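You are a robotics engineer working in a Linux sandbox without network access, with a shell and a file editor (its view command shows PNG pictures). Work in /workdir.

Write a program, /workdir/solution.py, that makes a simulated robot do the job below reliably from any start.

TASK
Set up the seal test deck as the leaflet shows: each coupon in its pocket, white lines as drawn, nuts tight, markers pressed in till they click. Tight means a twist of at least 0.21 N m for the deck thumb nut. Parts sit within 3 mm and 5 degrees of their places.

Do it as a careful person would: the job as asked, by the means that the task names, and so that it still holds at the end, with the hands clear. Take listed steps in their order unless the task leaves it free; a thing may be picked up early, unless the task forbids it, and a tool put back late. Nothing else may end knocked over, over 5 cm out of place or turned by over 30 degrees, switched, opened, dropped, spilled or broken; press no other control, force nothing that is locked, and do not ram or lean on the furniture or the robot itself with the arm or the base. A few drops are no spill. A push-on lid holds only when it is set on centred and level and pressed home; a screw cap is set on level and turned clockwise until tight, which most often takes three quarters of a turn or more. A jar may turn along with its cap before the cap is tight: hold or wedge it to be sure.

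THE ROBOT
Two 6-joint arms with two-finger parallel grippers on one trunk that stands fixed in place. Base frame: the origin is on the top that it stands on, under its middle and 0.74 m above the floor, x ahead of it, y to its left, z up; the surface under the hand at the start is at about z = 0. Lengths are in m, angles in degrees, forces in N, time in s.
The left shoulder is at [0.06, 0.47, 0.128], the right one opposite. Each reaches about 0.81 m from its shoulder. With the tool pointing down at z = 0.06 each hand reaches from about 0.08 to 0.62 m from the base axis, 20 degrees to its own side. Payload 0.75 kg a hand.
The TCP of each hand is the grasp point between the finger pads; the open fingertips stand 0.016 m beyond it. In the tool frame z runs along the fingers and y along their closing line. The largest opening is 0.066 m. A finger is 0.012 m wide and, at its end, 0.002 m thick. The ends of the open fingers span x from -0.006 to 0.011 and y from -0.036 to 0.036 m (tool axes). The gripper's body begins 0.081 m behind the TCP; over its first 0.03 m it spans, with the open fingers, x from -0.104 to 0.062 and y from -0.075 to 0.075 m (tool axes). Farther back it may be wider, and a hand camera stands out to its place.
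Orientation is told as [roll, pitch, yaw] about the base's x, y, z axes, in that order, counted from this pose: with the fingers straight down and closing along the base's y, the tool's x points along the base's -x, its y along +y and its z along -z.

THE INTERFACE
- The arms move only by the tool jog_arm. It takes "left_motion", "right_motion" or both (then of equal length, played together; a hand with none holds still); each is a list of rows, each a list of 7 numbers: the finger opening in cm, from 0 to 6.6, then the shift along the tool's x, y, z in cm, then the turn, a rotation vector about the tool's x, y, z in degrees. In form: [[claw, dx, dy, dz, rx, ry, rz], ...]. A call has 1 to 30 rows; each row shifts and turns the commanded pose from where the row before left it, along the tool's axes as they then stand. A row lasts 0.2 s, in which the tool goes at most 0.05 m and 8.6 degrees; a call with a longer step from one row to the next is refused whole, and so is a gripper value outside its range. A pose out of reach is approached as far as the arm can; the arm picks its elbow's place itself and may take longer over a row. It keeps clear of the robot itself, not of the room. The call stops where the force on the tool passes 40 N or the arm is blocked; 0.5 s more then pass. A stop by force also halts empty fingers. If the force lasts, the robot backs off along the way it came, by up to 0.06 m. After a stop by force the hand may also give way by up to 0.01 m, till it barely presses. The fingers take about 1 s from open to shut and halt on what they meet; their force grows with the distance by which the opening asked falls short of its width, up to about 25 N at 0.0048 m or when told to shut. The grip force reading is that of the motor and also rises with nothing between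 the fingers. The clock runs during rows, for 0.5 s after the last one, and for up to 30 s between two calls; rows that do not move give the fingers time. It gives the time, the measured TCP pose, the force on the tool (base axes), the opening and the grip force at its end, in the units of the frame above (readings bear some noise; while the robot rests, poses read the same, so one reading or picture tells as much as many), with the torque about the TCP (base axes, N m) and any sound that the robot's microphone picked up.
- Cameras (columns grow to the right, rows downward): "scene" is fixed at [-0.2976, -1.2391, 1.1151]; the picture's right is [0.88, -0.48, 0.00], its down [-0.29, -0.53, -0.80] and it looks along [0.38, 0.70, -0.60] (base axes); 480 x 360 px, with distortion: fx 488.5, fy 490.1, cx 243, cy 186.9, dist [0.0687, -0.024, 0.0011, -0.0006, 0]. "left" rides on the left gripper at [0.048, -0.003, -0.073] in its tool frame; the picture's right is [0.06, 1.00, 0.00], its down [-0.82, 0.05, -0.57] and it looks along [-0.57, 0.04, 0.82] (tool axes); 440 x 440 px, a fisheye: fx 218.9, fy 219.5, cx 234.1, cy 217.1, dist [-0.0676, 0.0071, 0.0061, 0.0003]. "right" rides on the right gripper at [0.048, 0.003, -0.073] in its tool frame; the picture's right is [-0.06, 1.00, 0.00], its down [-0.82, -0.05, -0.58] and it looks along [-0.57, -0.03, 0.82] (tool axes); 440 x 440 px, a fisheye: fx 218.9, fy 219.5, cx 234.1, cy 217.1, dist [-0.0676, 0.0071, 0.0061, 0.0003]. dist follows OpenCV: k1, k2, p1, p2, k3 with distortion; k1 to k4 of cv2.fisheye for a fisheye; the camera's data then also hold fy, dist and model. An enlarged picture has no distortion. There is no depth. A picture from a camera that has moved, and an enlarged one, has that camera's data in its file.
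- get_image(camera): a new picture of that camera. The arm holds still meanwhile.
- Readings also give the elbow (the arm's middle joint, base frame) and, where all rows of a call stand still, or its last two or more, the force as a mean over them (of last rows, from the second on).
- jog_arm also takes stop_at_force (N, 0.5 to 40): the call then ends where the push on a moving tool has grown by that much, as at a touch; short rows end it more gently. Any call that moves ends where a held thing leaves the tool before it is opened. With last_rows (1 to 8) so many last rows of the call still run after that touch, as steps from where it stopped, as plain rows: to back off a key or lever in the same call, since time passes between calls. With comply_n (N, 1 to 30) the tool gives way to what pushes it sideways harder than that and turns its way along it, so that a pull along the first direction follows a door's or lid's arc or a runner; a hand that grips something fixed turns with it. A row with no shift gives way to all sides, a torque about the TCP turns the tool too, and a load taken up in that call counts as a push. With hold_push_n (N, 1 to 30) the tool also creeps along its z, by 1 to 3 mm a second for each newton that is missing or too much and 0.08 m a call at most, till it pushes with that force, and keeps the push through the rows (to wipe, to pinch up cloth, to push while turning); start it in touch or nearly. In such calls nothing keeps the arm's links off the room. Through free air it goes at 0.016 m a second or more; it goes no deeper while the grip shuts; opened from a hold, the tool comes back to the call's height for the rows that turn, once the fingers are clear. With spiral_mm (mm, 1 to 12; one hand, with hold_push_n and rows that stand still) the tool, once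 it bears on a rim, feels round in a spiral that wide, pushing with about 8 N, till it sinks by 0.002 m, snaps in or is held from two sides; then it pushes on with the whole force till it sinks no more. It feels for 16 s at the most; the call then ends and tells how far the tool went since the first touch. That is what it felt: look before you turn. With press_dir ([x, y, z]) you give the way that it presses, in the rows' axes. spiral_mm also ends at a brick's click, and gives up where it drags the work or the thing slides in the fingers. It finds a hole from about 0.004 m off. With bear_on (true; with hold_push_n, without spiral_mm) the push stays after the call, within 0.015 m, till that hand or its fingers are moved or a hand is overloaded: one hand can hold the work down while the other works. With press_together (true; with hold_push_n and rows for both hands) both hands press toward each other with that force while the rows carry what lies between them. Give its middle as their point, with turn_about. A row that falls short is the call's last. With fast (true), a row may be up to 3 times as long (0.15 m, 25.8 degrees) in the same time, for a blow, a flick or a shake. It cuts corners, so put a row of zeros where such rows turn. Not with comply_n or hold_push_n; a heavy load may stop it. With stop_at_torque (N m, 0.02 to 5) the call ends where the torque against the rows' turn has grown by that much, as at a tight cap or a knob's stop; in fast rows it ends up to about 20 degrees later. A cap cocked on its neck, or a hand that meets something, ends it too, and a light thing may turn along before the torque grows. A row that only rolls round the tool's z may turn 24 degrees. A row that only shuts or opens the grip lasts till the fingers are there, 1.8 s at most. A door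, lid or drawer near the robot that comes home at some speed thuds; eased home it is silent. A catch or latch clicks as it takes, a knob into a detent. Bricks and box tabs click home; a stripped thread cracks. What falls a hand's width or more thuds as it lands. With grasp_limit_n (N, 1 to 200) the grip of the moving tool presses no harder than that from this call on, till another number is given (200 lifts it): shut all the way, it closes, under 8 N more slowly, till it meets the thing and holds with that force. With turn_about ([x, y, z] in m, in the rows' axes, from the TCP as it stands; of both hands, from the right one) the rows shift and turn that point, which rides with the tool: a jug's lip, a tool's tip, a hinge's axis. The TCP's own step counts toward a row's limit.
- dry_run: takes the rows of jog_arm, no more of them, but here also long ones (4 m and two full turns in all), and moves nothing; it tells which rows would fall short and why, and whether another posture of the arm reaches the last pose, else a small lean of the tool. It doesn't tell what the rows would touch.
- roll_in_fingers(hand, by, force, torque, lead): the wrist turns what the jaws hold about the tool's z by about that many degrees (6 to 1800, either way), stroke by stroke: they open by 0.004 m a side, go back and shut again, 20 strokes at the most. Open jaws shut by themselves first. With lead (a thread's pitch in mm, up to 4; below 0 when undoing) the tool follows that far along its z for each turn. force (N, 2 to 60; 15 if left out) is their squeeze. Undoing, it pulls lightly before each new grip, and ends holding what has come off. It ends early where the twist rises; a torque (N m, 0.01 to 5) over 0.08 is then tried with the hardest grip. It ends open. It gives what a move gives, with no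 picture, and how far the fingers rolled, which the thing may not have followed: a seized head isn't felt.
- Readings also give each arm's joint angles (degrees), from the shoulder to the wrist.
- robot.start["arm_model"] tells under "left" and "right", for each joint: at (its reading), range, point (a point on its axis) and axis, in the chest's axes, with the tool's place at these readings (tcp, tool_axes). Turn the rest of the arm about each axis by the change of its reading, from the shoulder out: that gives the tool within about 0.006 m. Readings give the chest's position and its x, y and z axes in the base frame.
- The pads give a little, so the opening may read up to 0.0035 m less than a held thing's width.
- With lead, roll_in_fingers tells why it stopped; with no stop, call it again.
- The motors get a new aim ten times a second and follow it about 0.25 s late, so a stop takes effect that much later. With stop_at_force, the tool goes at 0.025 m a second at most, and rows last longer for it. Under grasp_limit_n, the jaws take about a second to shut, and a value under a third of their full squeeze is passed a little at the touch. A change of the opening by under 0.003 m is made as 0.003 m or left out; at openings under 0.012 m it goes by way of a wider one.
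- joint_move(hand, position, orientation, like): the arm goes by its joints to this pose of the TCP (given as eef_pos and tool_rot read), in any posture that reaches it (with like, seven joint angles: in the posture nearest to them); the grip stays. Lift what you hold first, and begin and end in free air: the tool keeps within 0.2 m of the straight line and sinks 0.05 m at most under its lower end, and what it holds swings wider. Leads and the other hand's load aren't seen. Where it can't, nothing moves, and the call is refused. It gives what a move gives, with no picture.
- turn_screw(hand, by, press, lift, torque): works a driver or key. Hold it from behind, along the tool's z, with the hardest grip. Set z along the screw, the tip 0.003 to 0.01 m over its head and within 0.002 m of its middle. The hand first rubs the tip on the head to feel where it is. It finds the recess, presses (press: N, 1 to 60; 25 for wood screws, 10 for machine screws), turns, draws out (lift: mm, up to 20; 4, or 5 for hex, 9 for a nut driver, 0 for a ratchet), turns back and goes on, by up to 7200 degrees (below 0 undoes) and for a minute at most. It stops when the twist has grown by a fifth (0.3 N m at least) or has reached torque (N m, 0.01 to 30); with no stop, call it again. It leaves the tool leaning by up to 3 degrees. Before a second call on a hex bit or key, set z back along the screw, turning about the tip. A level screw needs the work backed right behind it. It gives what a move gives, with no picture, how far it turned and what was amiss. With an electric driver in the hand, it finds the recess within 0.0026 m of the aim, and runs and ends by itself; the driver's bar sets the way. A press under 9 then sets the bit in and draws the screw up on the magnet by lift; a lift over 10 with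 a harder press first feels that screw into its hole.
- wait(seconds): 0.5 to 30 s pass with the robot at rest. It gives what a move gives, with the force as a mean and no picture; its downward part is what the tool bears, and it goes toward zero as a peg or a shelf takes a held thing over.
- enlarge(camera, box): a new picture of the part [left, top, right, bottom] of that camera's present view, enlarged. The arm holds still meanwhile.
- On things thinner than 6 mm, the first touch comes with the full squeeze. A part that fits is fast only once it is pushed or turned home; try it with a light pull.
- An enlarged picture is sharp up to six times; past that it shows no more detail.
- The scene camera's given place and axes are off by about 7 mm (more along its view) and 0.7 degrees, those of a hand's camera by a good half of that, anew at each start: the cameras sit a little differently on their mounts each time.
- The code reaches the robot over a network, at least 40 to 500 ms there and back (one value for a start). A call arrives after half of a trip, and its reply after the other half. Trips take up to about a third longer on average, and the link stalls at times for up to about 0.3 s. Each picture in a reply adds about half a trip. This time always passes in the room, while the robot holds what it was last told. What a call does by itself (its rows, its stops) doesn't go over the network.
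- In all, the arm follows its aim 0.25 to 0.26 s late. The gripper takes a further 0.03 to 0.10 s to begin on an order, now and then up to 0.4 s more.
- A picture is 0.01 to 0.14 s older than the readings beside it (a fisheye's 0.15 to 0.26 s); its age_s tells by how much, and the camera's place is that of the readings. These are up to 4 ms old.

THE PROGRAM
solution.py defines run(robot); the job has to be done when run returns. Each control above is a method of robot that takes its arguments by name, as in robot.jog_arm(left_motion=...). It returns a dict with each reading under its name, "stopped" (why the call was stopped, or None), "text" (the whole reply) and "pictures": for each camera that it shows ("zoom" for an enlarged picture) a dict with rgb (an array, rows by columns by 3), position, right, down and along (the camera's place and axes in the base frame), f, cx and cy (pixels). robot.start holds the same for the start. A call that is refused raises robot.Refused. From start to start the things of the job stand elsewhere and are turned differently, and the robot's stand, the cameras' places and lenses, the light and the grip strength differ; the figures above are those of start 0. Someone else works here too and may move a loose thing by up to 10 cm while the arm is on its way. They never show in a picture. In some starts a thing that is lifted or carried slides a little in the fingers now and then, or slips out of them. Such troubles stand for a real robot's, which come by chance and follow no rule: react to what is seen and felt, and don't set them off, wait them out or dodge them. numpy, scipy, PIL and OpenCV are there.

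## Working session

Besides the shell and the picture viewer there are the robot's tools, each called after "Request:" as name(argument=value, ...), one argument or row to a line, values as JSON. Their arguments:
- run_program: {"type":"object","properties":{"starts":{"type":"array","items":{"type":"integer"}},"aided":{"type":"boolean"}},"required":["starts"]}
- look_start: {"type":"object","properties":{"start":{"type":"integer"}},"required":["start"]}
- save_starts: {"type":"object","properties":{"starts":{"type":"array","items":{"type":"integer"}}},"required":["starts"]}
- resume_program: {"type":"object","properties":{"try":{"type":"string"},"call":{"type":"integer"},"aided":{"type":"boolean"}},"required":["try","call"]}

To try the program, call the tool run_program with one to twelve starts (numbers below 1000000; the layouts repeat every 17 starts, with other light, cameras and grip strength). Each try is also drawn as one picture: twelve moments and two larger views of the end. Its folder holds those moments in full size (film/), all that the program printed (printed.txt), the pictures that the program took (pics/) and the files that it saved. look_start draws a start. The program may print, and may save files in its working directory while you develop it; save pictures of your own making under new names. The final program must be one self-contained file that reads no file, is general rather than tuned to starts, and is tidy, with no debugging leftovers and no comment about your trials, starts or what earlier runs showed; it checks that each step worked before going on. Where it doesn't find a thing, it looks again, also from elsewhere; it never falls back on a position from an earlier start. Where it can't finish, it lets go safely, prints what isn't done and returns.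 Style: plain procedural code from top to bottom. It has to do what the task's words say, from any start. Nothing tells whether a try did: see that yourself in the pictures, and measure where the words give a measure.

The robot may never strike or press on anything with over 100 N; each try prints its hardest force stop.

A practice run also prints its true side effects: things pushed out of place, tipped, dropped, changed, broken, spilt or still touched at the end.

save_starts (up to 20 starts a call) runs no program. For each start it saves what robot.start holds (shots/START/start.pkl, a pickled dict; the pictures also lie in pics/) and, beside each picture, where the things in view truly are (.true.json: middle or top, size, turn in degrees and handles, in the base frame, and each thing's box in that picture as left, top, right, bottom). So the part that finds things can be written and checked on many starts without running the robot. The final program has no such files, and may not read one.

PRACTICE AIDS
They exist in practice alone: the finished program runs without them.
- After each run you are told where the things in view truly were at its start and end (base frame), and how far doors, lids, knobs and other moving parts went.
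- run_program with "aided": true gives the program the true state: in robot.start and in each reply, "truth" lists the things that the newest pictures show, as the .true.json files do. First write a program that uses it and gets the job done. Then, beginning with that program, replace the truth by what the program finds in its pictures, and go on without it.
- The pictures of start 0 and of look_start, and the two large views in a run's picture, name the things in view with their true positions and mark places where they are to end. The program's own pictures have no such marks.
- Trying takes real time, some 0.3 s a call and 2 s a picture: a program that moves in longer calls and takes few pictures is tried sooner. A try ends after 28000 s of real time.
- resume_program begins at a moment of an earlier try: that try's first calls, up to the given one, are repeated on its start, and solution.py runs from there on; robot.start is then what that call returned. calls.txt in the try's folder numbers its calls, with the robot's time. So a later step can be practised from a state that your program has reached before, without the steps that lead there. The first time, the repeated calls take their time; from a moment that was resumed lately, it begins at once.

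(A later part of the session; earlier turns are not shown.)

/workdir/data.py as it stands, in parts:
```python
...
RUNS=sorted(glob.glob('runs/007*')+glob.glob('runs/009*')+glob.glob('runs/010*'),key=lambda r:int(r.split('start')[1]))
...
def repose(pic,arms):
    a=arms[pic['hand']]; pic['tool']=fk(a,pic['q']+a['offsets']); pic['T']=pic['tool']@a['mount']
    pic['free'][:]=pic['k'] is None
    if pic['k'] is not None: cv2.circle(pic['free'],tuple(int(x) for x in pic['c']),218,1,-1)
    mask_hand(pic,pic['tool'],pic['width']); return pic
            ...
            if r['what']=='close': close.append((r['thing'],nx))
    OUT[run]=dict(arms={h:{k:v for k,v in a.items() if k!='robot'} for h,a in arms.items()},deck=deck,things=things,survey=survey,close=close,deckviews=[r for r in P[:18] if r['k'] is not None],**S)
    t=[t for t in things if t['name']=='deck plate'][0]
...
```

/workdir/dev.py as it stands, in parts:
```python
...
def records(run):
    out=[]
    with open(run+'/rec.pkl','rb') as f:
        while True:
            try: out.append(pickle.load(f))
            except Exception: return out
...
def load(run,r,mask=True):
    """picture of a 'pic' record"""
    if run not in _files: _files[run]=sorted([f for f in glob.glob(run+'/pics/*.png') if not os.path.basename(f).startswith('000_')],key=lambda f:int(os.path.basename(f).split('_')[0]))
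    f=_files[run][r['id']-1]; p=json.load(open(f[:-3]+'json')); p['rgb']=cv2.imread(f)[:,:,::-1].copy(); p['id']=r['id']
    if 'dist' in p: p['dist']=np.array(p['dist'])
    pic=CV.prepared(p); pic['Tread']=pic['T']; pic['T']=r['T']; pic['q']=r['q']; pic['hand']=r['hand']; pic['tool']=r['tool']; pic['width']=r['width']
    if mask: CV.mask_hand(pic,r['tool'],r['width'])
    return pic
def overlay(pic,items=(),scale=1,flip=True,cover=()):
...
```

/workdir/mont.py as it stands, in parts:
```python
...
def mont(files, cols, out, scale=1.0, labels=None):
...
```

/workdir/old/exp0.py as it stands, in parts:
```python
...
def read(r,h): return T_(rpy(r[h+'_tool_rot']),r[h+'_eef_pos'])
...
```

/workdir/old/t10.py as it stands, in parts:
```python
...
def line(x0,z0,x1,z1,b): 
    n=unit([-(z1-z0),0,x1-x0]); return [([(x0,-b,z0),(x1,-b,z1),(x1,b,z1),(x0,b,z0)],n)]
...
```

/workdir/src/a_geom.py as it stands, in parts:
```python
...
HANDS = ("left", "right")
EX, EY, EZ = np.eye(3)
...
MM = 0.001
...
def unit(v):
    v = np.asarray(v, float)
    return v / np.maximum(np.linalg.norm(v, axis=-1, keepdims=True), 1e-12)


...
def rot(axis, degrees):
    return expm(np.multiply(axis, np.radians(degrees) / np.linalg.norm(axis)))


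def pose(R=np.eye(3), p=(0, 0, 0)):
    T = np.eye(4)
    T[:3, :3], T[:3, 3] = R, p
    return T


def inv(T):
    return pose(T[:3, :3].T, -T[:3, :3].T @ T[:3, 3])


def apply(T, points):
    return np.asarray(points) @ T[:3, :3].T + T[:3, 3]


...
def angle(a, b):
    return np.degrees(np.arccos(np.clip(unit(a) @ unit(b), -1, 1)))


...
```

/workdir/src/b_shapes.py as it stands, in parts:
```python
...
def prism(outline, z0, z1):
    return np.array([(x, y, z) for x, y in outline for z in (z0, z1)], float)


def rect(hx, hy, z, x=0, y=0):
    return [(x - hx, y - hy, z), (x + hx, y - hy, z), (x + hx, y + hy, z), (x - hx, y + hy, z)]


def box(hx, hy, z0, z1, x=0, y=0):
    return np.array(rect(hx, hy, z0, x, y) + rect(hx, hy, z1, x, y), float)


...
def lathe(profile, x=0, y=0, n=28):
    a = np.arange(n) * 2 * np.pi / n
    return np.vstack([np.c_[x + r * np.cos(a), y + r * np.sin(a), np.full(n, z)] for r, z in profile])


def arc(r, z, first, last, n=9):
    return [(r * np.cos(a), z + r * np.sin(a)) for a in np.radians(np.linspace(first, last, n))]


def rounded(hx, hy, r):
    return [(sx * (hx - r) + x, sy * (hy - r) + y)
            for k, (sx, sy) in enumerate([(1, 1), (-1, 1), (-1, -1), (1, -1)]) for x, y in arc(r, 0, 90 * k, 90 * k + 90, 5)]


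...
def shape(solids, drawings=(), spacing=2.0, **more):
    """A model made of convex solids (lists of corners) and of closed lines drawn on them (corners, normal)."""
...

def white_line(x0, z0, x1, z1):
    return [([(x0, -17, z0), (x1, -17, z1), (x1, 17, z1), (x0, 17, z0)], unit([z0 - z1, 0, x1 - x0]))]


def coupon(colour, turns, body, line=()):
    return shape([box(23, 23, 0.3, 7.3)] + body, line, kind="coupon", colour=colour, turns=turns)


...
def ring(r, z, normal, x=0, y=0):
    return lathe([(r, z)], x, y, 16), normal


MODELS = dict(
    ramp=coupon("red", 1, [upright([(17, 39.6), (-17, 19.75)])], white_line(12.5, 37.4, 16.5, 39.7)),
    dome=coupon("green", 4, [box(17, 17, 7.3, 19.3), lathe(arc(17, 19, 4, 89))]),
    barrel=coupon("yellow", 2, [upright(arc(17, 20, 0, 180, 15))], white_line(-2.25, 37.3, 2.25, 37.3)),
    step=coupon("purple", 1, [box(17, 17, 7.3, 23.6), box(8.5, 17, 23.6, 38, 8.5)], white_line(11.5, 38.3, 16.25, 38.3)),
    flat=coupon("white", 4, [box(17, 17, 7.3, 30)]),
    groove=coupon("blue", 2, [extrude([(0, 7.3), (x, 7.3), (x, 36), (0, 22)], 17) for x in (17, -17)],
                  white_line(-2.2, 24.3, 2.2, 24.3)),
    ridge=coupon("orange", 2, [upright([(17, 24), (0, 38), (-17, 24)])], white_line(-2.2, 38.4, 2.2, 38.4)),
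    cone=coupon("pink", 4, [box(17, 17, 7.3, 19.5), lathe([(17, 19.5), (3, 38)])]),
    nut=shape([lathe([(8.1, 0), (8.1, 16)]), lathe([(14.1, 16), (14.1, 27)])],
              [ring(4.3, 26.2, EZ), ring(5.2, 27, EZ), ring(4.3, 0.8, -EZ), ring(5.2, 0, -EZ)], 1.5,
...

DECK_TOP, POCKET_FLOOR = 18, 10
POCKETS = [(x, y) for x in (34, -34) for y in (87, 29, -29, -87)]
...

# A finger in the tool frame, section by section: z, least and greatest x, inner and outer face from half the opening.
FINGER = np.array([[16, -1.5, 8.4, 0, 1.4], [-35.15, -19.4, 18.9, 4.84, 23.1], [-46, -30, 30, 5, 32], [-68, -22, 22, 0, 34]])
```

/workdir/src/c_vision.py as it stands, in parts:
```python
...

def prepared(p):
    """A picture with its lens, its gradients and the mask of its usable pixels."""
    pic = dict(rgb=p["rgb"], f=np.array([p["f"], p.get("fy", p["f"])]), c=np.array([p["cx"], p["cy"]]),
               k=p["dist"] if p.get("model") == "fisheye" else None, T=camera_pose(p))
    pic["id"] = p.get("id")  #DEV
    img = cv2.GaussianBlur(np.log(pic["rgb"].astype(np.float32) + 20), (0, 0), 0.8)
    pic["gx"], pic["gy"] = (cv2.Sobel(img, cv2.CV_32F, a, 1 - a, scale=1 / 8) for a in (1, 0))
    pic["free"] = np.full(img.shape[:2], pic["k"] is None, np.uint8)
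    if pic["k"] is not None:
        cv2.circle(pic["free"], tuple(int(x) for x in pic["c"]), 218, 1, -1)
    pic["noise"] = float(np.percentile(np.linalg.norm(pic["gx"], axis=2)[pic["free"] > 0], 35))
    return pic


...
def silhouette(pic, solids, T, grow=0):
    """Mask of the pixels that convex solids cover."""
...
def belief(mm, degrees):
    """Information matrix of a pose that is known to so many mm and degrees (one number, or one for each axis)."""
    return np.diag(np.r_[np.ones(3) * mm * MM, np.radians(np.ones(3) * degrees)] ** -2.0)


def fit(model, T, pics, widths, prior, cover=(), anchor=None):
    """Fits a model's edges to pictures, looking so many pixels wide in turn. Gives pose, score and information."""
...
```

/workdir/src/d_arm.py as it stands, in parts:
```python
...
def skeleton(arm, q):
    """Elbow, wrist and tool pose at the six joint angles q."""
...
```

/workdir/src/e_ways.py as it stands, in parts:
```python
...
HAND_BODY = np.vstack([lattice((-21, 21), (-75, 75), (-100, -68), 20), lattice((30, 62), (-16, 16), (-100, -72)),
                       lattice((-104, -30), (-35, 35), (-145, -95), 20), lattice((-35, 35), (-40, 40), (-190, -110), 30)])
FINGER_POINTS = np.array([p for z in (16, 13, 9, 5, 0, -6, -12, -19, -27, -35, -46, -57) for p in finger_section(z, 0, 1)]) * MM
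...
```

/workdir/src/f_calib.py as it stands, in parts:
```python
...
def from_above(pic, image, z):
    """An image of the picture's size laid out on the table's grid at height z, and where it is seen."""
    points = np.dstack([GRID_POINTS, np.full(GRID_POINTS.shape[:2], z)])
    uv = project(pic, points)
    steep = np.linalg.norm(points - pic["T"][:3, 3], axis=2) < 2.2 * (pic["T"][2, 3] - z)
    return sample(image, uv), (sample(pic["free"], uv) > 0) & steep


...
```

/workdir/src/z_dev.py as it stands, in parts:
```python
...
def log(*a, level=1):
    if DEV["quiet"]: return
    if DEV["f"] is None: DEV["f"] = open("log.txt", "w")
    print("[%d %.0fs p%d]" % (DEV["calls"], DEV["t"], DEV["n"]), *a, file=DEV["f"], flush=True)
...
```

View /workdir/v/a.png

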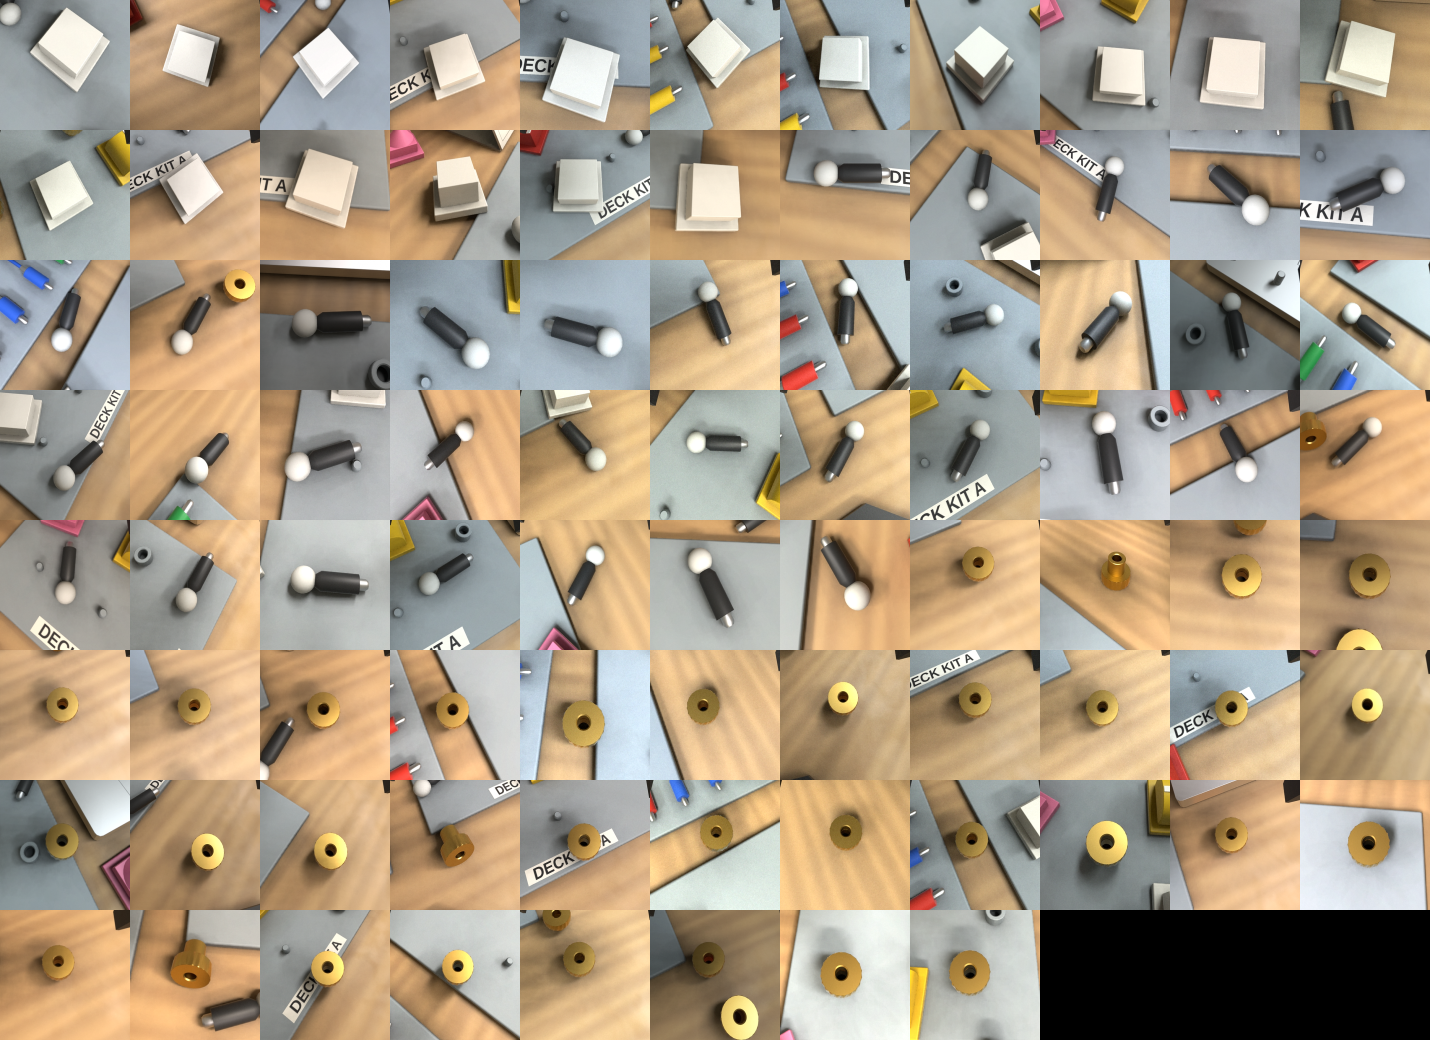

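```bash
cd /workdir && cat > an4.py <<'E'
from data import *
D=pickle.load(open('data.pkl','rb'))
for run,d in D.items():
    th=d['things']; g=lambda n:[t for t in th if n in t['name']]
    A=g('coupon board')[0]; B=g('clamp board')[0]; L=g('leaflet')[0]; K=g('deck plate')[0]; To=g('tote')[0]
    TA=pose(rot(EZ,A['yaw']+90),A['centre']); pl=np.array([apply(inv(TA),t['centre']) for t in g('plug')])*1000
    f=lambda t:'%4.0f %4.0f %3.0f'%(t['centre'][0]*1000,t['centre'][1]*1000,t['yaw']+90)
    print(run[-2:],'A',f(A),'| B',f(B),'| tote',f(To),'| leaf',f(L),'| deck',f(K),'| plugs x %.0f..%.0f y %.0f..%.0f'%(pl[:,0].min(),pl[:,0].max(),pl[:,1].min(),pl[:,1].max()), sorted({t['name'] for t in th if not any(k in t['name'] for k in('coupon','hose','nut','marker','clamp','deck','tote'))}))
E
python3 an4.py
```

```text
17 A  370  299   0 | B  355 -329   0 | tote  362 -590   0 | leaf  618   -2   2 | deck  380  -16   3 | plugs x -126..128 y 193..193 ['teal t-shirt']
18 A  370  349   0 | B  370 -274   0 | tote  362 -540   0 | leaf  614   63  -1 | deck  396   42  -2 | plugs x -126..128 y 193..193 ['teal t-shirt']Traceback (most recent call last):
  File "/workdir/an4.py", line 5, in <module>
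    A=g('coupon board')[0]; B=g('clamp board')[0]; L=g('leaflet')[0]; K=g('deck plate')[0]; To=g('tote')[0]
                                                     ~~~~~~~~~~~~^^^
IndexError: list index out of range
```

```bash
cd /workdir && cat > v2.py <<'E'
from data import *
D=pickle.load(open('data.pkl','rb'))
ims=[]
for run in [RUNS[i] for i in (0,5,10,13)]:
    d=D[run]; st=[]
    for r in d['survey']+d['deckviews']:
        pic=repose(load(run,r,False),d['arms'])
        l=np.log(pic['rgb'].astype(np.float32)+4)
        dk=silhouette(pic,[box(70,160,17,18)*MM],d['deck'])&pic['free']
        v,ok=from_above(pic,l,0.008); st.append(np.where(ok[...,None],v,np.nan))
    import warnings; warnings.simplefilter('ignore')
    m=np.nan_to_num(np.exp(np.nanmedian(np.array(st),0)))
    ims.append(np.clip(m*1.2,0,255).astype(np.uint8)[::-1,::-1,::-1])
im=np.vstack([np.hstack(ims[:2]),np.hstack(ims[2:])])
cv2.imwrite('v/a.png',cv2.resize(im,None,fx=1.4,fy=1.4))
E
python3 v2.py
```

```text
(no output)
```

View /workdir/v/a.png

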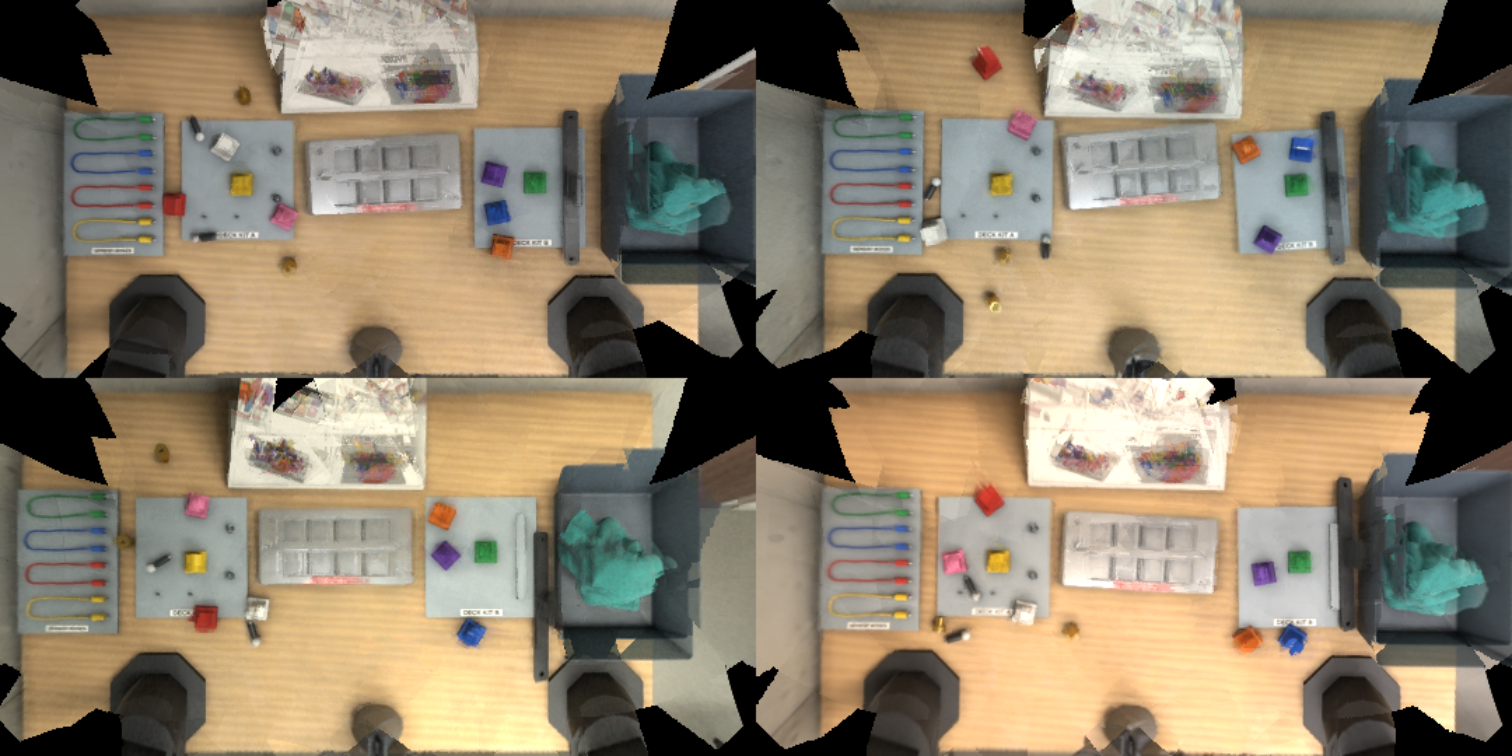

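```bash
cd /workdir && cat > an4.py <<'E'
from data import *
D=pickle.load(open('data.pkl','rb'))
for run,d in D.items():
    th=d['things']; g=lambda n:[t for t in th if n in t['name']] or [dict(centre=[0,0,0],yaw=-90)]
    A=g('coupon board')[0]; B=g('clamp board')[0]; L=g('leaflet')[0]; K=g('deck plate')[0]; To=g('tote')[0]
    TA=pose(rot(EZ,A['yaw']+90),A['centre']); pl=np.array([apply(inv(TA),t['centre']) for t in g('plug')])*1000
    f=lambda t:'%4.0f %4.0f %3.0f'%(t['centre'][0]*1000,t['centre'][1]*1000,t['yaw']+90)
    print(run[-2:],'A',f(A),'| B',f(B),'| tote',f(To),'| leaf',f(L),'| deck',f(K),'| plugs x %.0f..%.0f y %.0f..%.0f'%(pl[:,0].min(),pl[:,0].max(),pl[:,1].min(),pl[:,1].max()), sorted({t['name'] for t in th if not any(k in t['name'] for k in('coupon','hose','nut','marker','clamp','deck','tote','shirt'))}))
E
python3 an4.py; cat > an5.py <<'E'
from data import *
import re
rows=[]
for run in RUNS:
    for r in records(run):
        if r['kind']=='dry':
            m=re.findall(r'row (\d+): ([^\n]*)',r['text']); rows.append((r['hand'],r['way'],m,r['text']))
print(len(rows))
from collections import Counter
print(Counter(re.sub(r'[-\d.]+','#',x[1])[:110] for r in rows for x in r[2]).most_common(12))
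print(rows[3][3])
pickle.dump(rows,open('dry.pkl','wb'))
E
python3 an5.py
```

```text
17 A  370  299   0 | B  355 -329   0 | tote  362 -590   0 | leaf  618   -2   2 | deck  380  -16   3 | plugs x -126..128 y 193..193 []
18 A  370  349   0 | B  370 -274   0 | tote  362 -540   0 | leaf  614   63  -1 | deck  396   42  -2 | plugs x -126..128 y 193..193 []
19 A  370  299   0 | B  370 -324   0 | tote  362 -590   0 | leaf    0    0   0 | deck  375  -13  -4 | plugs x -88..128 y 193..193 []
20 A  370  299   0 | B  342 -335   1 | tote  362 -590   0 | leaf  617  -50   0 | deck  368  -21   1 | plugs x -126..90 y 193..193 []
21 A  370  299   0 | B  370 -324   0 | tote  362 -590   0 | leaf  610   -9  -1 | deck  391   -6   1 | plugs x -88..128 y 193..193 []
22 A  370  299   0 | B  354 -334   4 | tote  362 -590   0 | leaf  605  -12   0 | deck  399  -11   5 | plugs x -126..128 y 193..193 []
23 A  370  249   0 | B  370 -374   0 | tote    0    0   0 | leaf  620  -74   0 | deck  385  -60  -2 | plugs x -126..128 y 193..193 []
24 A  370  349   0 | B  370 -274   0 | tote  362 -540   0 | leaf  615   29   1 | deck  390   38   0 | plugs x -88..128 y 193..193 []
25 A  370  299   0 | B  351 -330   3 | tote  362 -590   0 | leaf  614    2   0 | deck  410  -15   1 | plugs x -65..188 y 165..191 []
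26 A  348  293  -1 | B  367 -314   0 | tote  362 -590   0 | leaf    0    0   0 | deck  388  -12   1 | plugs x -107..147 y 197..202 []
27 A  370  399   0 | B  370 -224   0 | tote  362 -490   0 | leaf  615  108  -1 | deck  390   88   0 | plugs x -88..128 y 193..193 []
28 A  370  299   0 | B  370 -324   0 | tote  362 -590   0 | leaf  612   -8  -2 | deck  376  -12   1 | plugs x -126..128 y 193..193 []
29 A  370  299   0 | B  348 -340   3 | tote  362 -590   0 | leaf  615  -13  -2 | deck  395   -6  -3 | plugs x -126..128 y 193..193 []
30 A  370  299   0 | B  355 -345   1 | tote  362 -590   0 | leaf  620   16  -1 | deck  381  -13  -2 | plugs x -126..90 y 193..193 []
31 A  370  299   0 | B  370 -324   0 | tote  362 -590   0 | leaf  612   -2   1 | deck  387  -12   2 | plugs x -126..128 y 193..193 []
32 A  370  299   0 | B  370 -324   0 | tote  362 -590   0 | leaf  613   -6  -2 | deck  378   -9  -1 | plugs x -126..128 y 193..193 []
33 A  370  299   0 | B  357 -336   3 | tote  362 -590   0 | leaf  617  -19  -2 | deck  399  -14   1 | plugs x -88..128 y 193..193 []
850
[("the arm would meet the robot's body; short by # m and # degrees; no clear posture reaches the last pose from h", 375)]
every row is in reach
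```

```bash
cd /workdir && cat > an6.py <<'E'
from data import *
rows=pickle.load(open('dry.pkl','rb'))
arm=dict(shoulder=np.array([0.06,0.47,0.128]))
S=[]
for hand,way,m,text in rows:
    side=1 if hand=='left' else -1; arm=dict(shoulder=np.array([0.06,0.47*side,0.128]))
    k=int(m[0][0]) if m else 7
    for i in range(max(k-2,1),min(k+1,7)):
        e,w,T=skeleton(arm,way[i]); S.append((i==k,side,e,w,T,way[i]))
print(len(S),sum(s[0] for s in S))
print([r[3] for r in rows if r[2]][:3])
pickle.dump(S,open('dryS.pkl','wb'))
y=np.array([s[0] for s in S])
pts=np.vstack([HAND_BODY,FINGER_POINTS+EY*.033,(FINGER_POINTS+EY*.033)*[1,-1,1]])
P=np.array([apply(s[4],pts)*[1,s[1],1] for s in S])
minx=P[:,:,0].min(1); rad=np.linalg.norm(P[:,:,:2]-[0.06,0.47],axis=2).min(1); rp=np.linalg.norm(P[:,:,:2],axis=2).min(1)
im=np.full((600,1200,3),255,np.uint8)
for a,b,c,f,s in zip(minx,rad,rp,y,S):
    cv2.circle(im,(int(a*3000),int(599-b*1500)),2,(0,0,255) if f else (0,160,0),-1)
    if b>0.16: cv2.circle(im,(600+int(a*3000),int(599-s[4][1,3]*s[1]*1500)),2,(0,0,255) if f else (0,160,0),-1)
for x in range(0,200,20):
    for o in (0,600): cv2.line(im,(o+x*3,0),(o+x*3,600),(220,220,220)); cv2.putText(im,str(x),(o+x*3,12),0,0.4,(0,0,0))
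for yy in range(0,400,50): cv2.putText(im,str(yy),(0,int(599-yy*1.5)),0,0.4,(0,0,0))
cv2.imwrite('v/a.png',im)
E
python3 an6.py
```

```text
2075 375
["left hand would fall short: row 3, 4, 5, 6 (row 3: the arm would meet the robot's body; short by 0.012 m and 7.0 degrees; no clear posture reaches the last pose from here)", "left hand would fall short: row 6 (row 6: the arm would meet the robot's body; short by 0.025 m and 6.0 degrees; no clear posture reaches the last pose from here; it does with the tool turned by [-1.0, 12.0, -9.0] degrees about the base axes)", "left hand would fall short: row 6 (row 6: the arm would meet the robot's body; short by 0.024 m and 14.0 degrees; no clear posture reaches the last pose from here; it does with the tool turned by [-6.0, 14.0, 0.0] degrees about the base axes)"]
```

View /workdir/v/a.png

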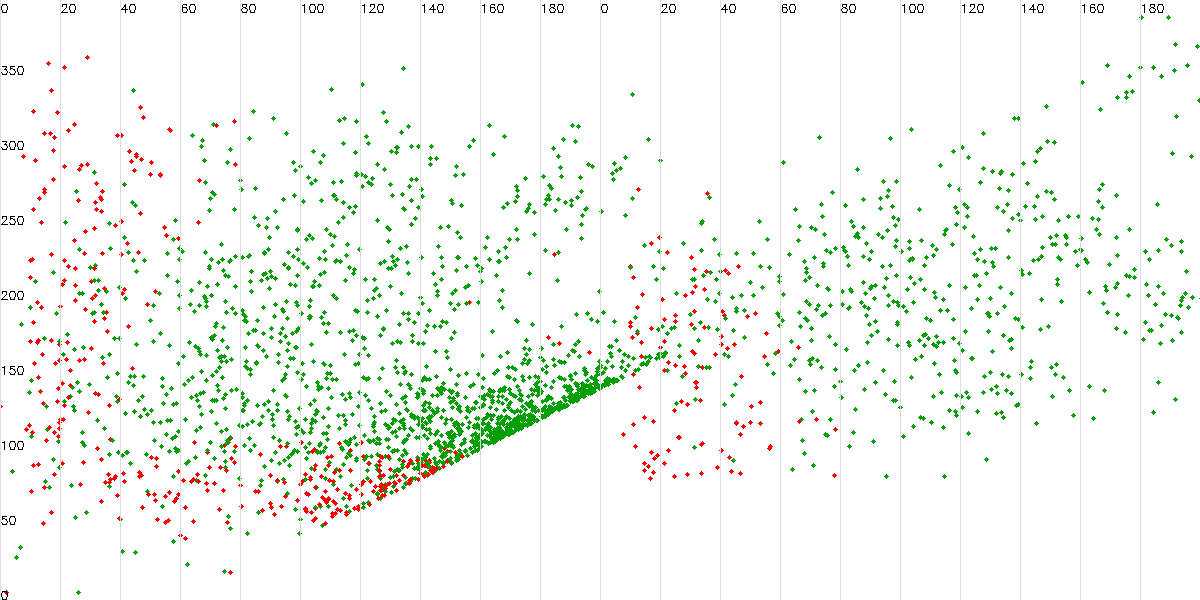

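```bash
cd /workdir && cat > an7.py <<'E'
from data import *
S=pickle.load(open('dryS.pkl','rb')); y=np.array([s[0] for s in S])
pts=np.vstack([HAND_BODY,FINGER_POINTS+EY*.033,(FINGER_POINTS+EY*.033)*[1,-1,1]])
P=np.array([apply(s[4],pts)*[1,s[1],1] for s in S]).astype(np.float32)
rs=np.linalg.norm(P[:,:,:2]-[0.06,0.47],axis=2); rp=np.linalg.norm(P[:,:,:2],axis=2)
def room(p):
    x0,z0,z1,r1,h1,r2,r3,h3=p
    beam=np.maximum(np.maximum(P[...,0]-x0,P[...,1]-0.47),np.maximum(z0-P[...,2],P[...,2]-z1))
    sh=np.maximum(rs-r1,P[...,2]-h1); base=np.maximum(rs-r3,P[...,2]-h3)
    return np.minimum(np.minimum(beam,sh),np.minimum(rp-r2,base)).min(1)
def loss(p):
    d=room(p); return np.mean(1/(1+np.exp(np.where(y,-d,d)/0.004)))
from scipy.optimize import minimize
best=None
for p0 in ([.05,.0,.2,.085,.3,.1,.11,.05],[.04,.08,.18,.08,.2,.12,.1,.1],[.05,0,.1,.09,.4,.1,.13,.03]):
    r=minimize(loss,p0,method='Powell',options=dict(maxfev=500,xtol=1e-3,direc=np.eye(8)*0.02)); d=room(r.x)
    print(np.round(r.x,3),round(r.fun,3),'missed',(y&(d>0)).sum(),'false',(~y&(d<0)).sum(),'missed>10mm',(y&(d>0.01)).sum(),'>20',(y&(d>0.02)).sum(),'false<-10',(~y&(d<-0.01)).sum())
for i in np.nonzero(y&(d>0.012))[0][:25]: print(np.round(d[i],3),np.round(S[i][4][:3,3],3),np.round(S[i][5]))
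E
time python3 an7.py
```

```text
[ 0.03   0.111  0.208 -0.146  0.177  0.107  0.114  0.059] 0.08 missed 72 false 57 missed>10mm 21 >20 9 false<-10 18
[ 0.029  0.112  0.207 -0.2    0.2    0.107  0.098  0.1  ] 0.081 missed 80 false 55 missed>10mm 20 >20 7 false<-10 17
[ 0.037  0.101  0.132 -0.422  0.4    0.105  0.115  0.057] 0.082 missed 72 false 56 missed>10mm 26 >20 16 false<-10 15
0.04 [0.131 0.329 0.16 ] [-82. -32. 134.  15.  88.  26.]
0.032 [0.063 0.28  0.179] [ -89.  -32.  129.    0.   83. -107.]
0.036 [0.099 0.274 0.184] [ -79.  -30.  127.    0.   84. -157.]
0.048 [0.123 0.287 0.189] [-87. -17. 120.  15. 100.  23.]
0.037 [0.022 0.35  0.186] [-85. -35. 132. -14. 100. 141.]
0.024 [ 0.185 -0.537  0.098] [-27. -39. 149.  -1.  70. -92.]
0.04 [ 0.023 -0.349  0.185] [ 86. -20. 128.  14. 110.  21.]
0.025 [ 0.013 -0.175  0.179] [ 87. -28. 133.  25.  50. -47.]
0.026 [ 0.161 -0.501  0.101] [ 11. -53. 155. -15.  78.  90.]
0.023 [ 0.132 -0.165  0.022] [ 81.   8. 124.  -9.  53. 123.]
0.014 [ 0.148 -0.218  0.038] [ 87.  -1. 135. -27.  55. 120.]
0.018 [0.139 0.162 0.028] [ -82.   10.  119.   11.   59. -137.]
0.047 [0.155 0.239 0.171] [-92. -24. 130.  32.  74.  51.]
0.014 [0.17  0.499 0.09 ] [ 19. -18. 142.  -3.  86. 176.]
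0.044 [0.11 0.19 0.11] [-77. -10. 124.  -4.  65. -77.]
0.068 [0.144 0.22  0.21 ] [-86. -22. 118.  20.  81. -57.]
0.047 [0.12  0.214 0.086] [-77. -11. 131.   1.  60.  98.]
0.033 [0.182 0.219 0.186] [-80. -14. 116.  22.  81.  48.]
0.074 [ 0.237 -0.563  0.144] [-70. -25. 143.  43.  82.  58.]
0.013 [0.251 0.355 0.037] [-32. -28. 162.   3.  17. 175.]
0.015 [ 0.143 -0.265  0.042] [ 66. -28. 160.   4.  24. 173.]
0.012 [0.13  0.188 0.027] [ -78.    3.  128.    4.   52. -145.]
real	0m13.453s
user	0m13.483s
sys	0m0.118s
```

```bash
cd /workdir && cat > v3.py <<'E'
from data import *
D=pickle.load(open('data.pkl','rb'))
run=RUNS[13]; d=D[run]; th=d['things']; g=lambda n:[t for t in th if n in t['name']][0]
To=g('tote'); L=g('leaflet')
tote=shape([np.array(rect(150,107.5,90)+rect(138,95,0),float)],[(rect(146,103.5,90),EZ)],6)
leaf=shape([np.array(rect(96.5,210,0)+rect(1,210,265),float)],(),6)
items=[(tote,pose(p=To['centre'][:2]+[0])),(leaf,pose(rot(EZ,L['yaw']+90),L['centre'][:2]+[0]))]
ims=[overlay(repose(load(run,r,False),d['arms']),items,1.15) for r in [d['survey'][i] for i in (3,4,6,13,14,15)]]
mont(ims,3,'v/a.png')
E
python3 v3.py
```

```text
(no output)
```

View /workdir/v/a.png

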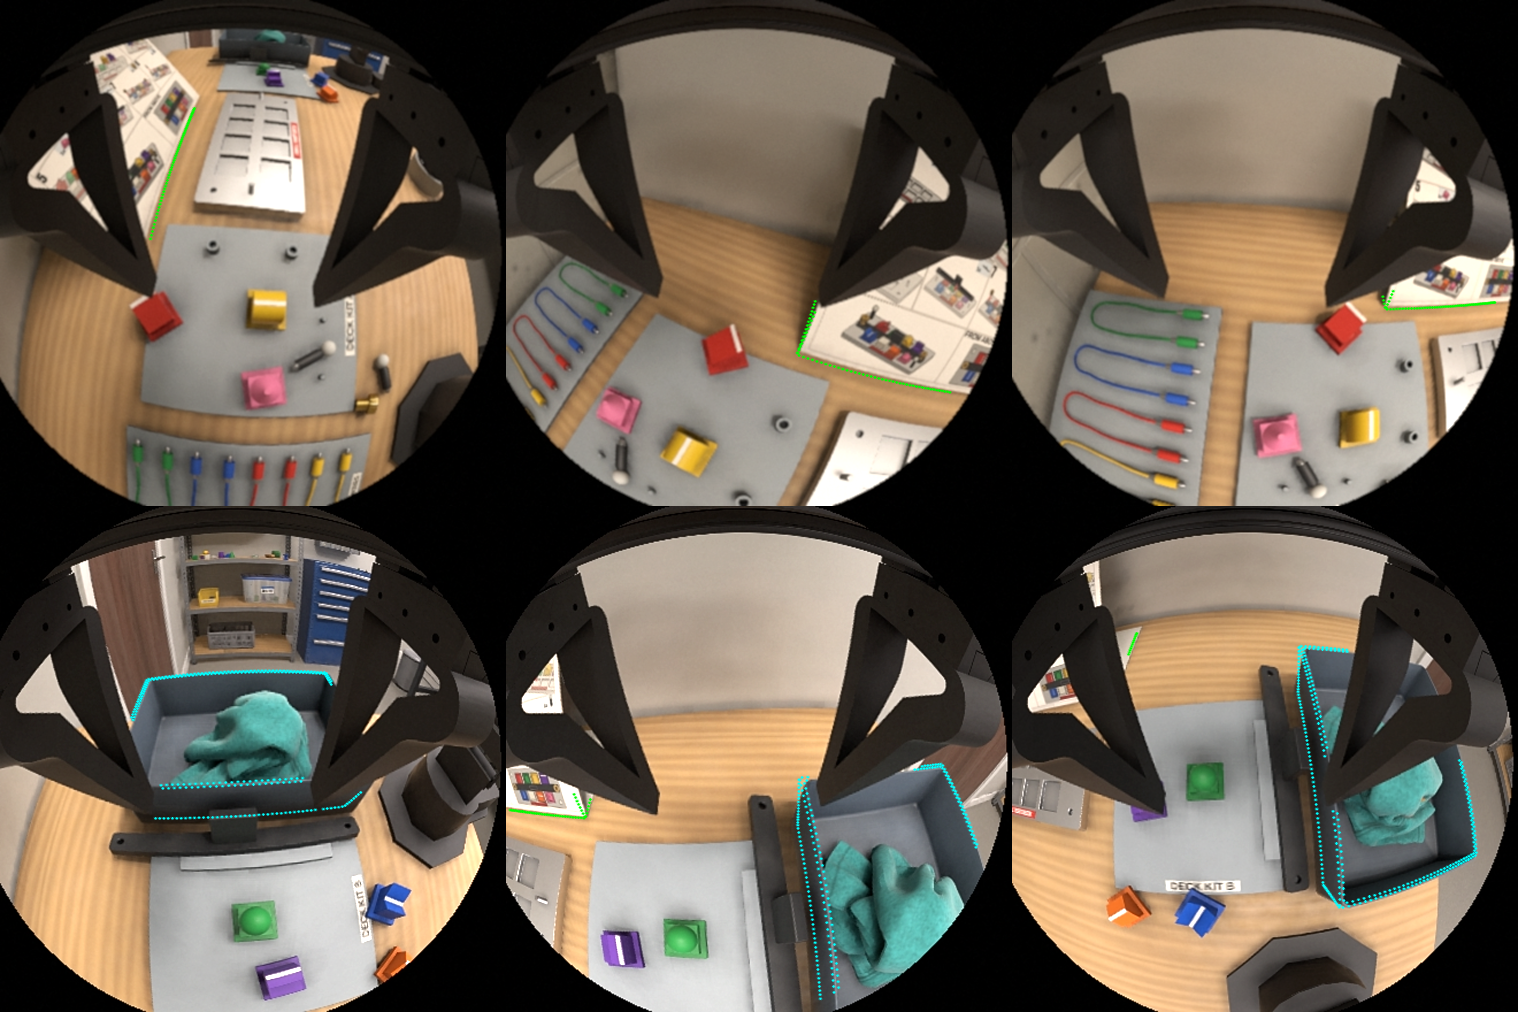

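```bash
cd /workdir && cat > an8.py <<'E'
from data import *
D=pickle.load(open('data.pkl','rb'))
for run in RUNS[10:14]:
    d=D[run]; th=d['things']; g=lambda n:[t for t in th if n in t['name']][0]
    To=g('tote'); pics=[repose(load(run,r,False),d['arms']) for r in d['survey'][8:]]
    out=[]
    for k in (0,3,6,9,12):
        tote=shape([np.array(rect(150,107.5,90)+rect(150-k,107.5-k,0),float)],[(rect(146,103.5,90),EZ)],6)
        T,s,H=fit(tote,pose(p=To['centre'][:2]+[0]),pics,(6,3,2,1),belief((8,8,3),1))
        out.append(round(s,3))
    print(out,np.round((T[:3,3]-To['centre'])*1000))
    A=g('coupon board'); pics=[repose(load(run,r,False),d['arms']) for r in d['survey'][:8]]
    brd=shape([box(130,120,0,8)],(),6); T,s,H=fit(brd,pose(p=A['centre'][:2]+[0]),pics,(6,3,2,1),belief((8,8,3),1)); o=[round(s,2)]
    for (x,y),r,h in (((60,-85),10,14),((-40,-85),10,14),((-78,70),4,10),((-78,0),4,10)):
        best=max(((fit(shape([lathe([(r,8),(r,8+hh)])],[ring(5,8+hh,EZ)] if r>5 else (),2),T@pose(p=[x*MM,y*MM,0]),pics,(4,2,1),belief((8,8,0.1),0.1)),hh) for hh in (6,10,14,18)),key=lambda z:z[0][1])
        o.append((np.round(apply(inv(T),best[0][0][:3,3])[:2]*1000).tolist(),best[1],round(best[0][1],2)))
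    print('   ',o)
E
python3 an8.py
```

```text
[np.float64(0.49), np.float64(0.551), np.float64(0.552), np.float64(0.502), np.float64(0.517)] [  6.   3. -47.]
    [np.float64(0.63), ([61.0, -84.0], 6, np.float64(0.42)), ([-39.0, -84.0], 10, np.float64(0.37)), ([-79.0, 70.0], 6, np.float64(0.41)), ([-79.0, 0.0], 6, np.float64(0.47))]
[np.float64(0.574), np.float64(0.629), np.float64(0.569), np.float64(0.515), np.float64(0.395)] [  8.   7. -44.]
    [np.float64(0.58), ([63.0, -83.0], 6, np.float64(0.38)), ([-40.0, -85.0], 6, np.float64(0.39)), ([-80.0, 72.0], 6, np.float64(0.42)), ([-81.0, 1.0], 6, np.float64(0.45))]
[np.float64(0.544), np.float64(0.568), np.float64(0.533), np.float64(0.473), np.float64(0.385)] [ -5.   8. -44.]
    [np.float64(0.64), ([62.0, -85.0], 6, np.float64(0.4)), ([-40.0, -85.0], 6, np.float64(0.41)), ([-80.0, 72.0], 6, np.float64(0.42)), ([-81.0, 1.0], 6, np.float64(0.44))]
[np.float64(0.53), np.float64(0.566), np.float64(0.521), np.float64(0.465), np.float64(0.411)] [ -3.   2. -44.]
    [np.float64(0.62), ([62.0, -84.0], 6, np.float64(0.36)), ([-39.0, -84.0], 6, np.float64(0.4)), ([-80.0, 72.0], 6, np.float64(0.41)), ([-80.0, 2.0], 6, np.float64(0.41))]
```

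```bash
cd /workdir && python3 - <<'E'
import re
s=open('src/b_shapes.py').read()
s=s.replace('''def white_line(x0, z0, x1, z1):
    return [([(x0, -17, z0), (x1, -17, z1), (x1, 17, z1), (x0, 17, z0)], unit([z0 - z1, 0, x1 - x0]))]


def coupon(colour, turns, body, line=()):
    return shape([box(23, 23, 0.3, 7.3)] + body, line, kind="coupon", colour=colour, turns=turns)
''','''def resting_normals(corners, middle, turns):
    """The directions that point down when a thing lies on a face of its hull, one for each way of lying."""
    eq = ConvexHull(corners).equations
    heights = -(eq[:, :3] @ middle + eq[:, 3])
    feet = middle + eq[:, :3] * heights[:, None]
    found = []
    for k in np.argsort(heights):
        like = [rot(EZ, turn) @ eq[k, :3] for turn in np.arange(0, 360, 360 / (turns or 24))]
        if (eq[:, :3] @ feet[k] + eq[:, 3]).max() < 0.01 and all(angle(a, b) > 30 for a in like for b in found):
            found.append(eq[k, :3])
    return found


def part(kind, colour, turns, height, solids, drawings=(), spacing=2.0, white=()):
    """A loose part. It looks alike in so many turns about its z (0: in all); height is that of its centre of mass."""
    corners = np.vstack(solids)
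    return shape(solids, drawings, spacing, kind=kind, colour=colour, turns=turns, middle=EZ * height * MM,
                 hull=corners[ConvexHull(corners).vertices] * MM, white=np.reshape(white, (-1, 3)) * MM,
                 rests=resting_normals(corners, EZ * height, turns))


def coupon(colour, turns, body, line=None):
    """A coupon; line gives x and z of both sides of its white line."""
    solids = [box(23, 23, 0.3, 7.3)] + body
    if line is None:
        return part("coupon", colour, turns, 13, solids)
    x0, z0, x1, z1 = line
    outline = [(x0, -17, z0), (x1, -17, z1), (x1, 17, z1), (x0, 17, z0)]
    return part("coupon", colour, turns, 14, solids, [(outline, unit([z0 - z1, 0, x1 - x0]))],
                white=[((x0 + x1) / 2, y, (z0 + z1) / 2) for y in range(-14, 15, 4)])
''')
s=re.sub(r'white_line\(([^)]*)\)',r'(\1)',s)
s=s.replace('''for x in (17, -17)],
                  (-2.2''','''for x in (17, -17)],
                  (-2.2''')
a=s.index('    nut=shape('); b=s.index('DECK_TOP, POCKET')
s=s[:a]+'''    nut=part("nut", "brass", 0, 18, [lathe([(8.1, 0), (8.1, 16)]), lathe([(14.1, 16), (14.1, 27)])],
             [ring(4.3, 26.2, EZ), ring(5.2, 27, EZ), ring(4.3, 0.8, -EZ), ring(5.2, 0, -EZ)], 1.5),
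    marker=part("marker", "black", 0, 30, [lathe([(7, 7), (7, 35), (3.3, 42)]), lathe([(3, 0), (4, 1.5), (4, 7)], n=20),
                                           lathe(arc(9.5, 48.5, -89, 89, 15))], (), 1.5, box(3, 3, 46, 52)),
    bar=part("bar", "black", 2, 11, [prism(rounded(157, 15, 6), 0, 12), box(24, 6, 12, 54)],
             [ring(5, 12, EZ, x) for x in (142, -142)], 3.0))

'''+s[b:]
s=s.replace('''# A finger in''','''FURNITURE = dict(
    left_board=shape([box(130, 120, 0, 8)] + [lathe([(10, 8), (10, 22)], x, -84.5, 12) for x in (61, -39.5)]
                     + [lathe([(4, 8), (4, 17)], -80, y, 8) for y in (1, 72)], (), 6),
    right_board=shape([box(130, 120, 0, 8), box(90, 9, 8, 16, 0, -85)], (), 6),
    hose_board=shape([box(153, 107, 0, 8), box(134, 86, 8, 21, 7, -8)], (), 6),
    tote=shape([np.array(rect(146, 103.5, 0) + rect(150, 107.5, 90))], [(rect(146, 103.5, 90), EZ)], 6),
    leaflet=shape([np.array(rect(96.5, 210, 0) + rect(1, 210, 265))], (), 6))

# A finger in''')
open('src/b_shapes.py','w').write(s)
s=open('src/c_vision.py').read()
s=s.replace('''def prepared(p):
    """A picture with its lens, its gradients and the mask of its usable pixels."""''','''def prepared(p, grey=0):
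    """A picture with its lens, its gradients, its tints as against grey and the mask of its usable pixels."""''')
s=s.replace('''    pic["free"] = np.full(img.shape[:2]''','''    r, g, b = np.log(cv2.GaussianBlur(pic["rgb"].astype(np.float32), (0, 0), 0.8) + 4).transpose(2, 0, 1)
    pic["tint"] = np.dstack([r - g, b - g, (r + g + b) / 3]) - np.float32(grey)
    pic["free"] = np.full(img.shape[:2]''')
open('src/c_vision.py','w').write(s)
E
python3 - <<'E'
import sys; sys.path.insert(0,'/workdir/src')
from b_shapes import *
for n,m in MODELS.items(): print(n,len(m['hull']),len(m['edges']),np.round(m['rests'],2).tolist())
E
cat > col2.py <<'E'
from data import *
D=pickle.load(open('data.pkl','rb')); REF=pickle.load(open('ref.pkl','rb'))
S={}
for run,d in D.items():
    th=d['things']; g=lambda n:[t for t in th if n in t['name']]
    pics=[repose(load(run,r,False),d['arms']) for r in d['deckviews']+d['survey']]
    for h in HANDS:
        grey=np.median(np.vstack([p['tint'][(silhouette(p,[box(55,160,17,18,10)*MM],d['deck'])&p['free'])>0] for p in pics[:14] if p['hand']==h]),0)
        for p in pics:
            if p['hand']==h: p['tint']-=grey
    def add(n,solids,T):
        for p in pics:
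            m=cv2.erode(silhouette(p,solids,T),np.ones((3,3)))&p['free']
            if m.sum()>10 and np.linalg.norm(T[:3,3]-p['T'][:3,3])<0.42: S.setdefault(n,[]).append(np.median(p['tint'][m>0],0))
    add('wood',[box(50,80,0,1,200)*MM],np.eye(4)); add('deck',[box(55,160,17,18,10)*MM],d['deck'])
    for n,k,z in (('A','coupon board',8),('B','clamp board',8),('leaf','leaflet',0),('tote','tote',50)):
        for t in g(k): add(n,[box(100,100,z,z+1)*MM],pose(p=t['centre'][:2]+[0]))
    for t in g('shirt'): add('shirt',[box(30,30,50,60)*MM],pose(p=t['centre'][:2]+[0]))
    for n,T,s1,s2,t in REF[run]:
        add(n,MODELS[n]['solids'][:1] if n=='marker' else MODELS[n]['solids'],T)
        if n=='marker': add('ball',MODELS[n]['solids'][2:],T)
for n,L in S.items():
    L=np.array(L); print('%7s'%n,len(L),np.round(np.median(L,0),2),np.round(np.percentile(L,3,0),2),np.round(np.percentile(L,97,0),2),'hue',np.round(np.percentile(np.degrees(np.arctan2(L[:,1],L[:,0])),[3,50,97])))
E
python3 col2.py
```

```text
ramp 12 424 [[-0.5, 0.0, 0.86], [-0.0, -0.0, -1.0], [0.0, -0.98, 0.18], [0.0, 0.98, 0.18], [0.98, -0.0, 0.18]]
dome 184 1172 [[-0.0, -0.0, -1.0], [-0.93, 0.0, 0.37], [-0.49, -0.49, 0.72], [0.11, 0.01, 0.99]]
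barrel 30 641 [[-0.0, -0.0, -1.0], [0.93, 0.0, 0.36], [0.0, -0.98, 0.2], [-0.11, 0.0, 0.99]]
step 14 534 [[-0.0, -0.0, -1.0], [-0.65, -0.0, 0.76], [0.0, -0.98, 0.19], [0.98, 0.0, 0.19], [0.0, 0.98, 0.19], [0.0, 0.0, 1.0]]
flat 12 380 [[-0.0, -0.0, -1.0], [0.0, 0.0, 1.0], [0.97, -0.0, 0.26]]
groove 12 534 [[-0.0, -0.0, -1.0], [0.0, -0.98, 0.2], [0.98, -0.0, 0.2], [0.0, 0.0, 1.0]]
ridge 14 433 [[-0.0, -0.0, -1.0], [0.64, 0.0, 0.77], [0.94, 0.0, 0.34], [0.0, -0.98, 0.19]]
cone 40 780 [[-0.0, -0.0, -1.0], [0.0, -0.8, 0.6], [0.47, 0.47, 0.75], [-0.0, 0.0, 1.0]]
nut 84 736 [[-0.0, -0.0, 1.0], [0.31, -0.88, -0.35], [0.0, -0.0, -1.0]]
marker 292 1728 [[-0.85, 0.53, -0.06], [0.0, -0.0, 1.0], [-0.0, 0.0, -1.0]]
bar 44 708 [[0.0, 0.0, -1.0], [-0.0, 0.98, 0.21], [-0.0, -0.0, 1.0], [1.0, 0.0, 0.0]]
   wood 97 [ 0.18 -0.28 -0.03] [ 0.17 -0.31 -0.18] [ 0.21 -0.24  0.27] hue [-59. -57. -54.]
   deck 317 [ 0.   -0.   -0.02] [-0.01 -0.02 -0.28] [0.01 0.02 0.37] hue [-94. -17. 144.]
      A 255 [-0.04  0.01 -0.26] [-0.05  0.   -0.5 ] [-0.03  0.03 -0.1 ] hue [144. 163. 176.]
      B 257 [-0.06  0.04  0.1 ] [-0.06  0.03 -0.16] [-0.05  0.05  0.26] hue [137. 145. 150.]
   leaf 143 [ 0.03 -0.05  0.07] [ 0.02 -0.07 -0.29] [ 0.04 -0.03  0.35] hue [-68. -61. -50.]
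   tote 84 [-0.56  0.01 -0.49] [-0.64  0.   -0.97] [-0.11  0.07 -0.31] hue [146. 179. 180.]
  shirt 71 [-0.72 -0.01 -0.27] [-0.74 -0.01 -0.62] [-0.71  0.   -0.07] hue [-180. -179.  180.]
    nut 295 [ 0.21 -0.62 -0.6 ] [ 0.   -0.85 -1.14] [ 0.35 -0.08  0.33] hue [-88. -72. -65.]
 marker 325 [-0.   -0.01 -1.2 ] [-0.03 -0.09 -1.6 ] [ 0.06  0.02 -0.81] hue [-173.  -62.  171.]
   ball 316 [ 0.   -0.03 -0.14] [-0.01 -0.07 -0.66] [ 0.03 -0.01  0.07] hue [-120.  -89.  -62.]
   cone 190 [ 0.58  0.23 -0.44] [ 0.48  0.16 -0.77] [ 0.63  0.25 -0.22] hue [17. 21. 23.]
   ramp 117 [ 1.1  -0.17 -1.07] [ 0.8  -0.3  -1.43] [ 1.2  -0.07 -0.49] hue [-16.  -9.  -5.]
 barrel 238 [ 0.18 -1.01 -0.6 ] [ 0.15 -1.32 -0.96] [ 0.21 -0.66 -0.37] hue [-81. -80. -77.]
   flat 185 [ 0.02 -0.05 -0.07] [ 0.01 -0.08 -0.46] [ 0.04 -0.03  0.27] hue [-82. -72. -56.]
  ridge 213 [ 0.63 -0.67 -0.41] [ 0.55 -0.82 -0.94] [ 0.68 -0.45 -0.17] hue [-51. -47. -38.]
 groove 193 [-0.43  0.65 -0.64] [-0.61  0.53 -1.23] [-0.22  0.73 -0.35] hue [112. 123. 130.]
    bar 187 [-0.02  0.02 -0.58] [-0.07 -0.07 -1.12] [0.06 0.04 0.02] hue [-47. 130. 162.]
   dome 213 [-0.75 -0.51 -0.61] [-0.88 -0.58 -0.95] [-0.58 -0.41 -0.4 ] hue [-148. -146. -144.]
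   step 224 [ 0.35  0.74 -0.46] [ 0.22  0.52 -1.05] [ 0.45  0.89 -0.16] hue [61. 65. 68.]
```

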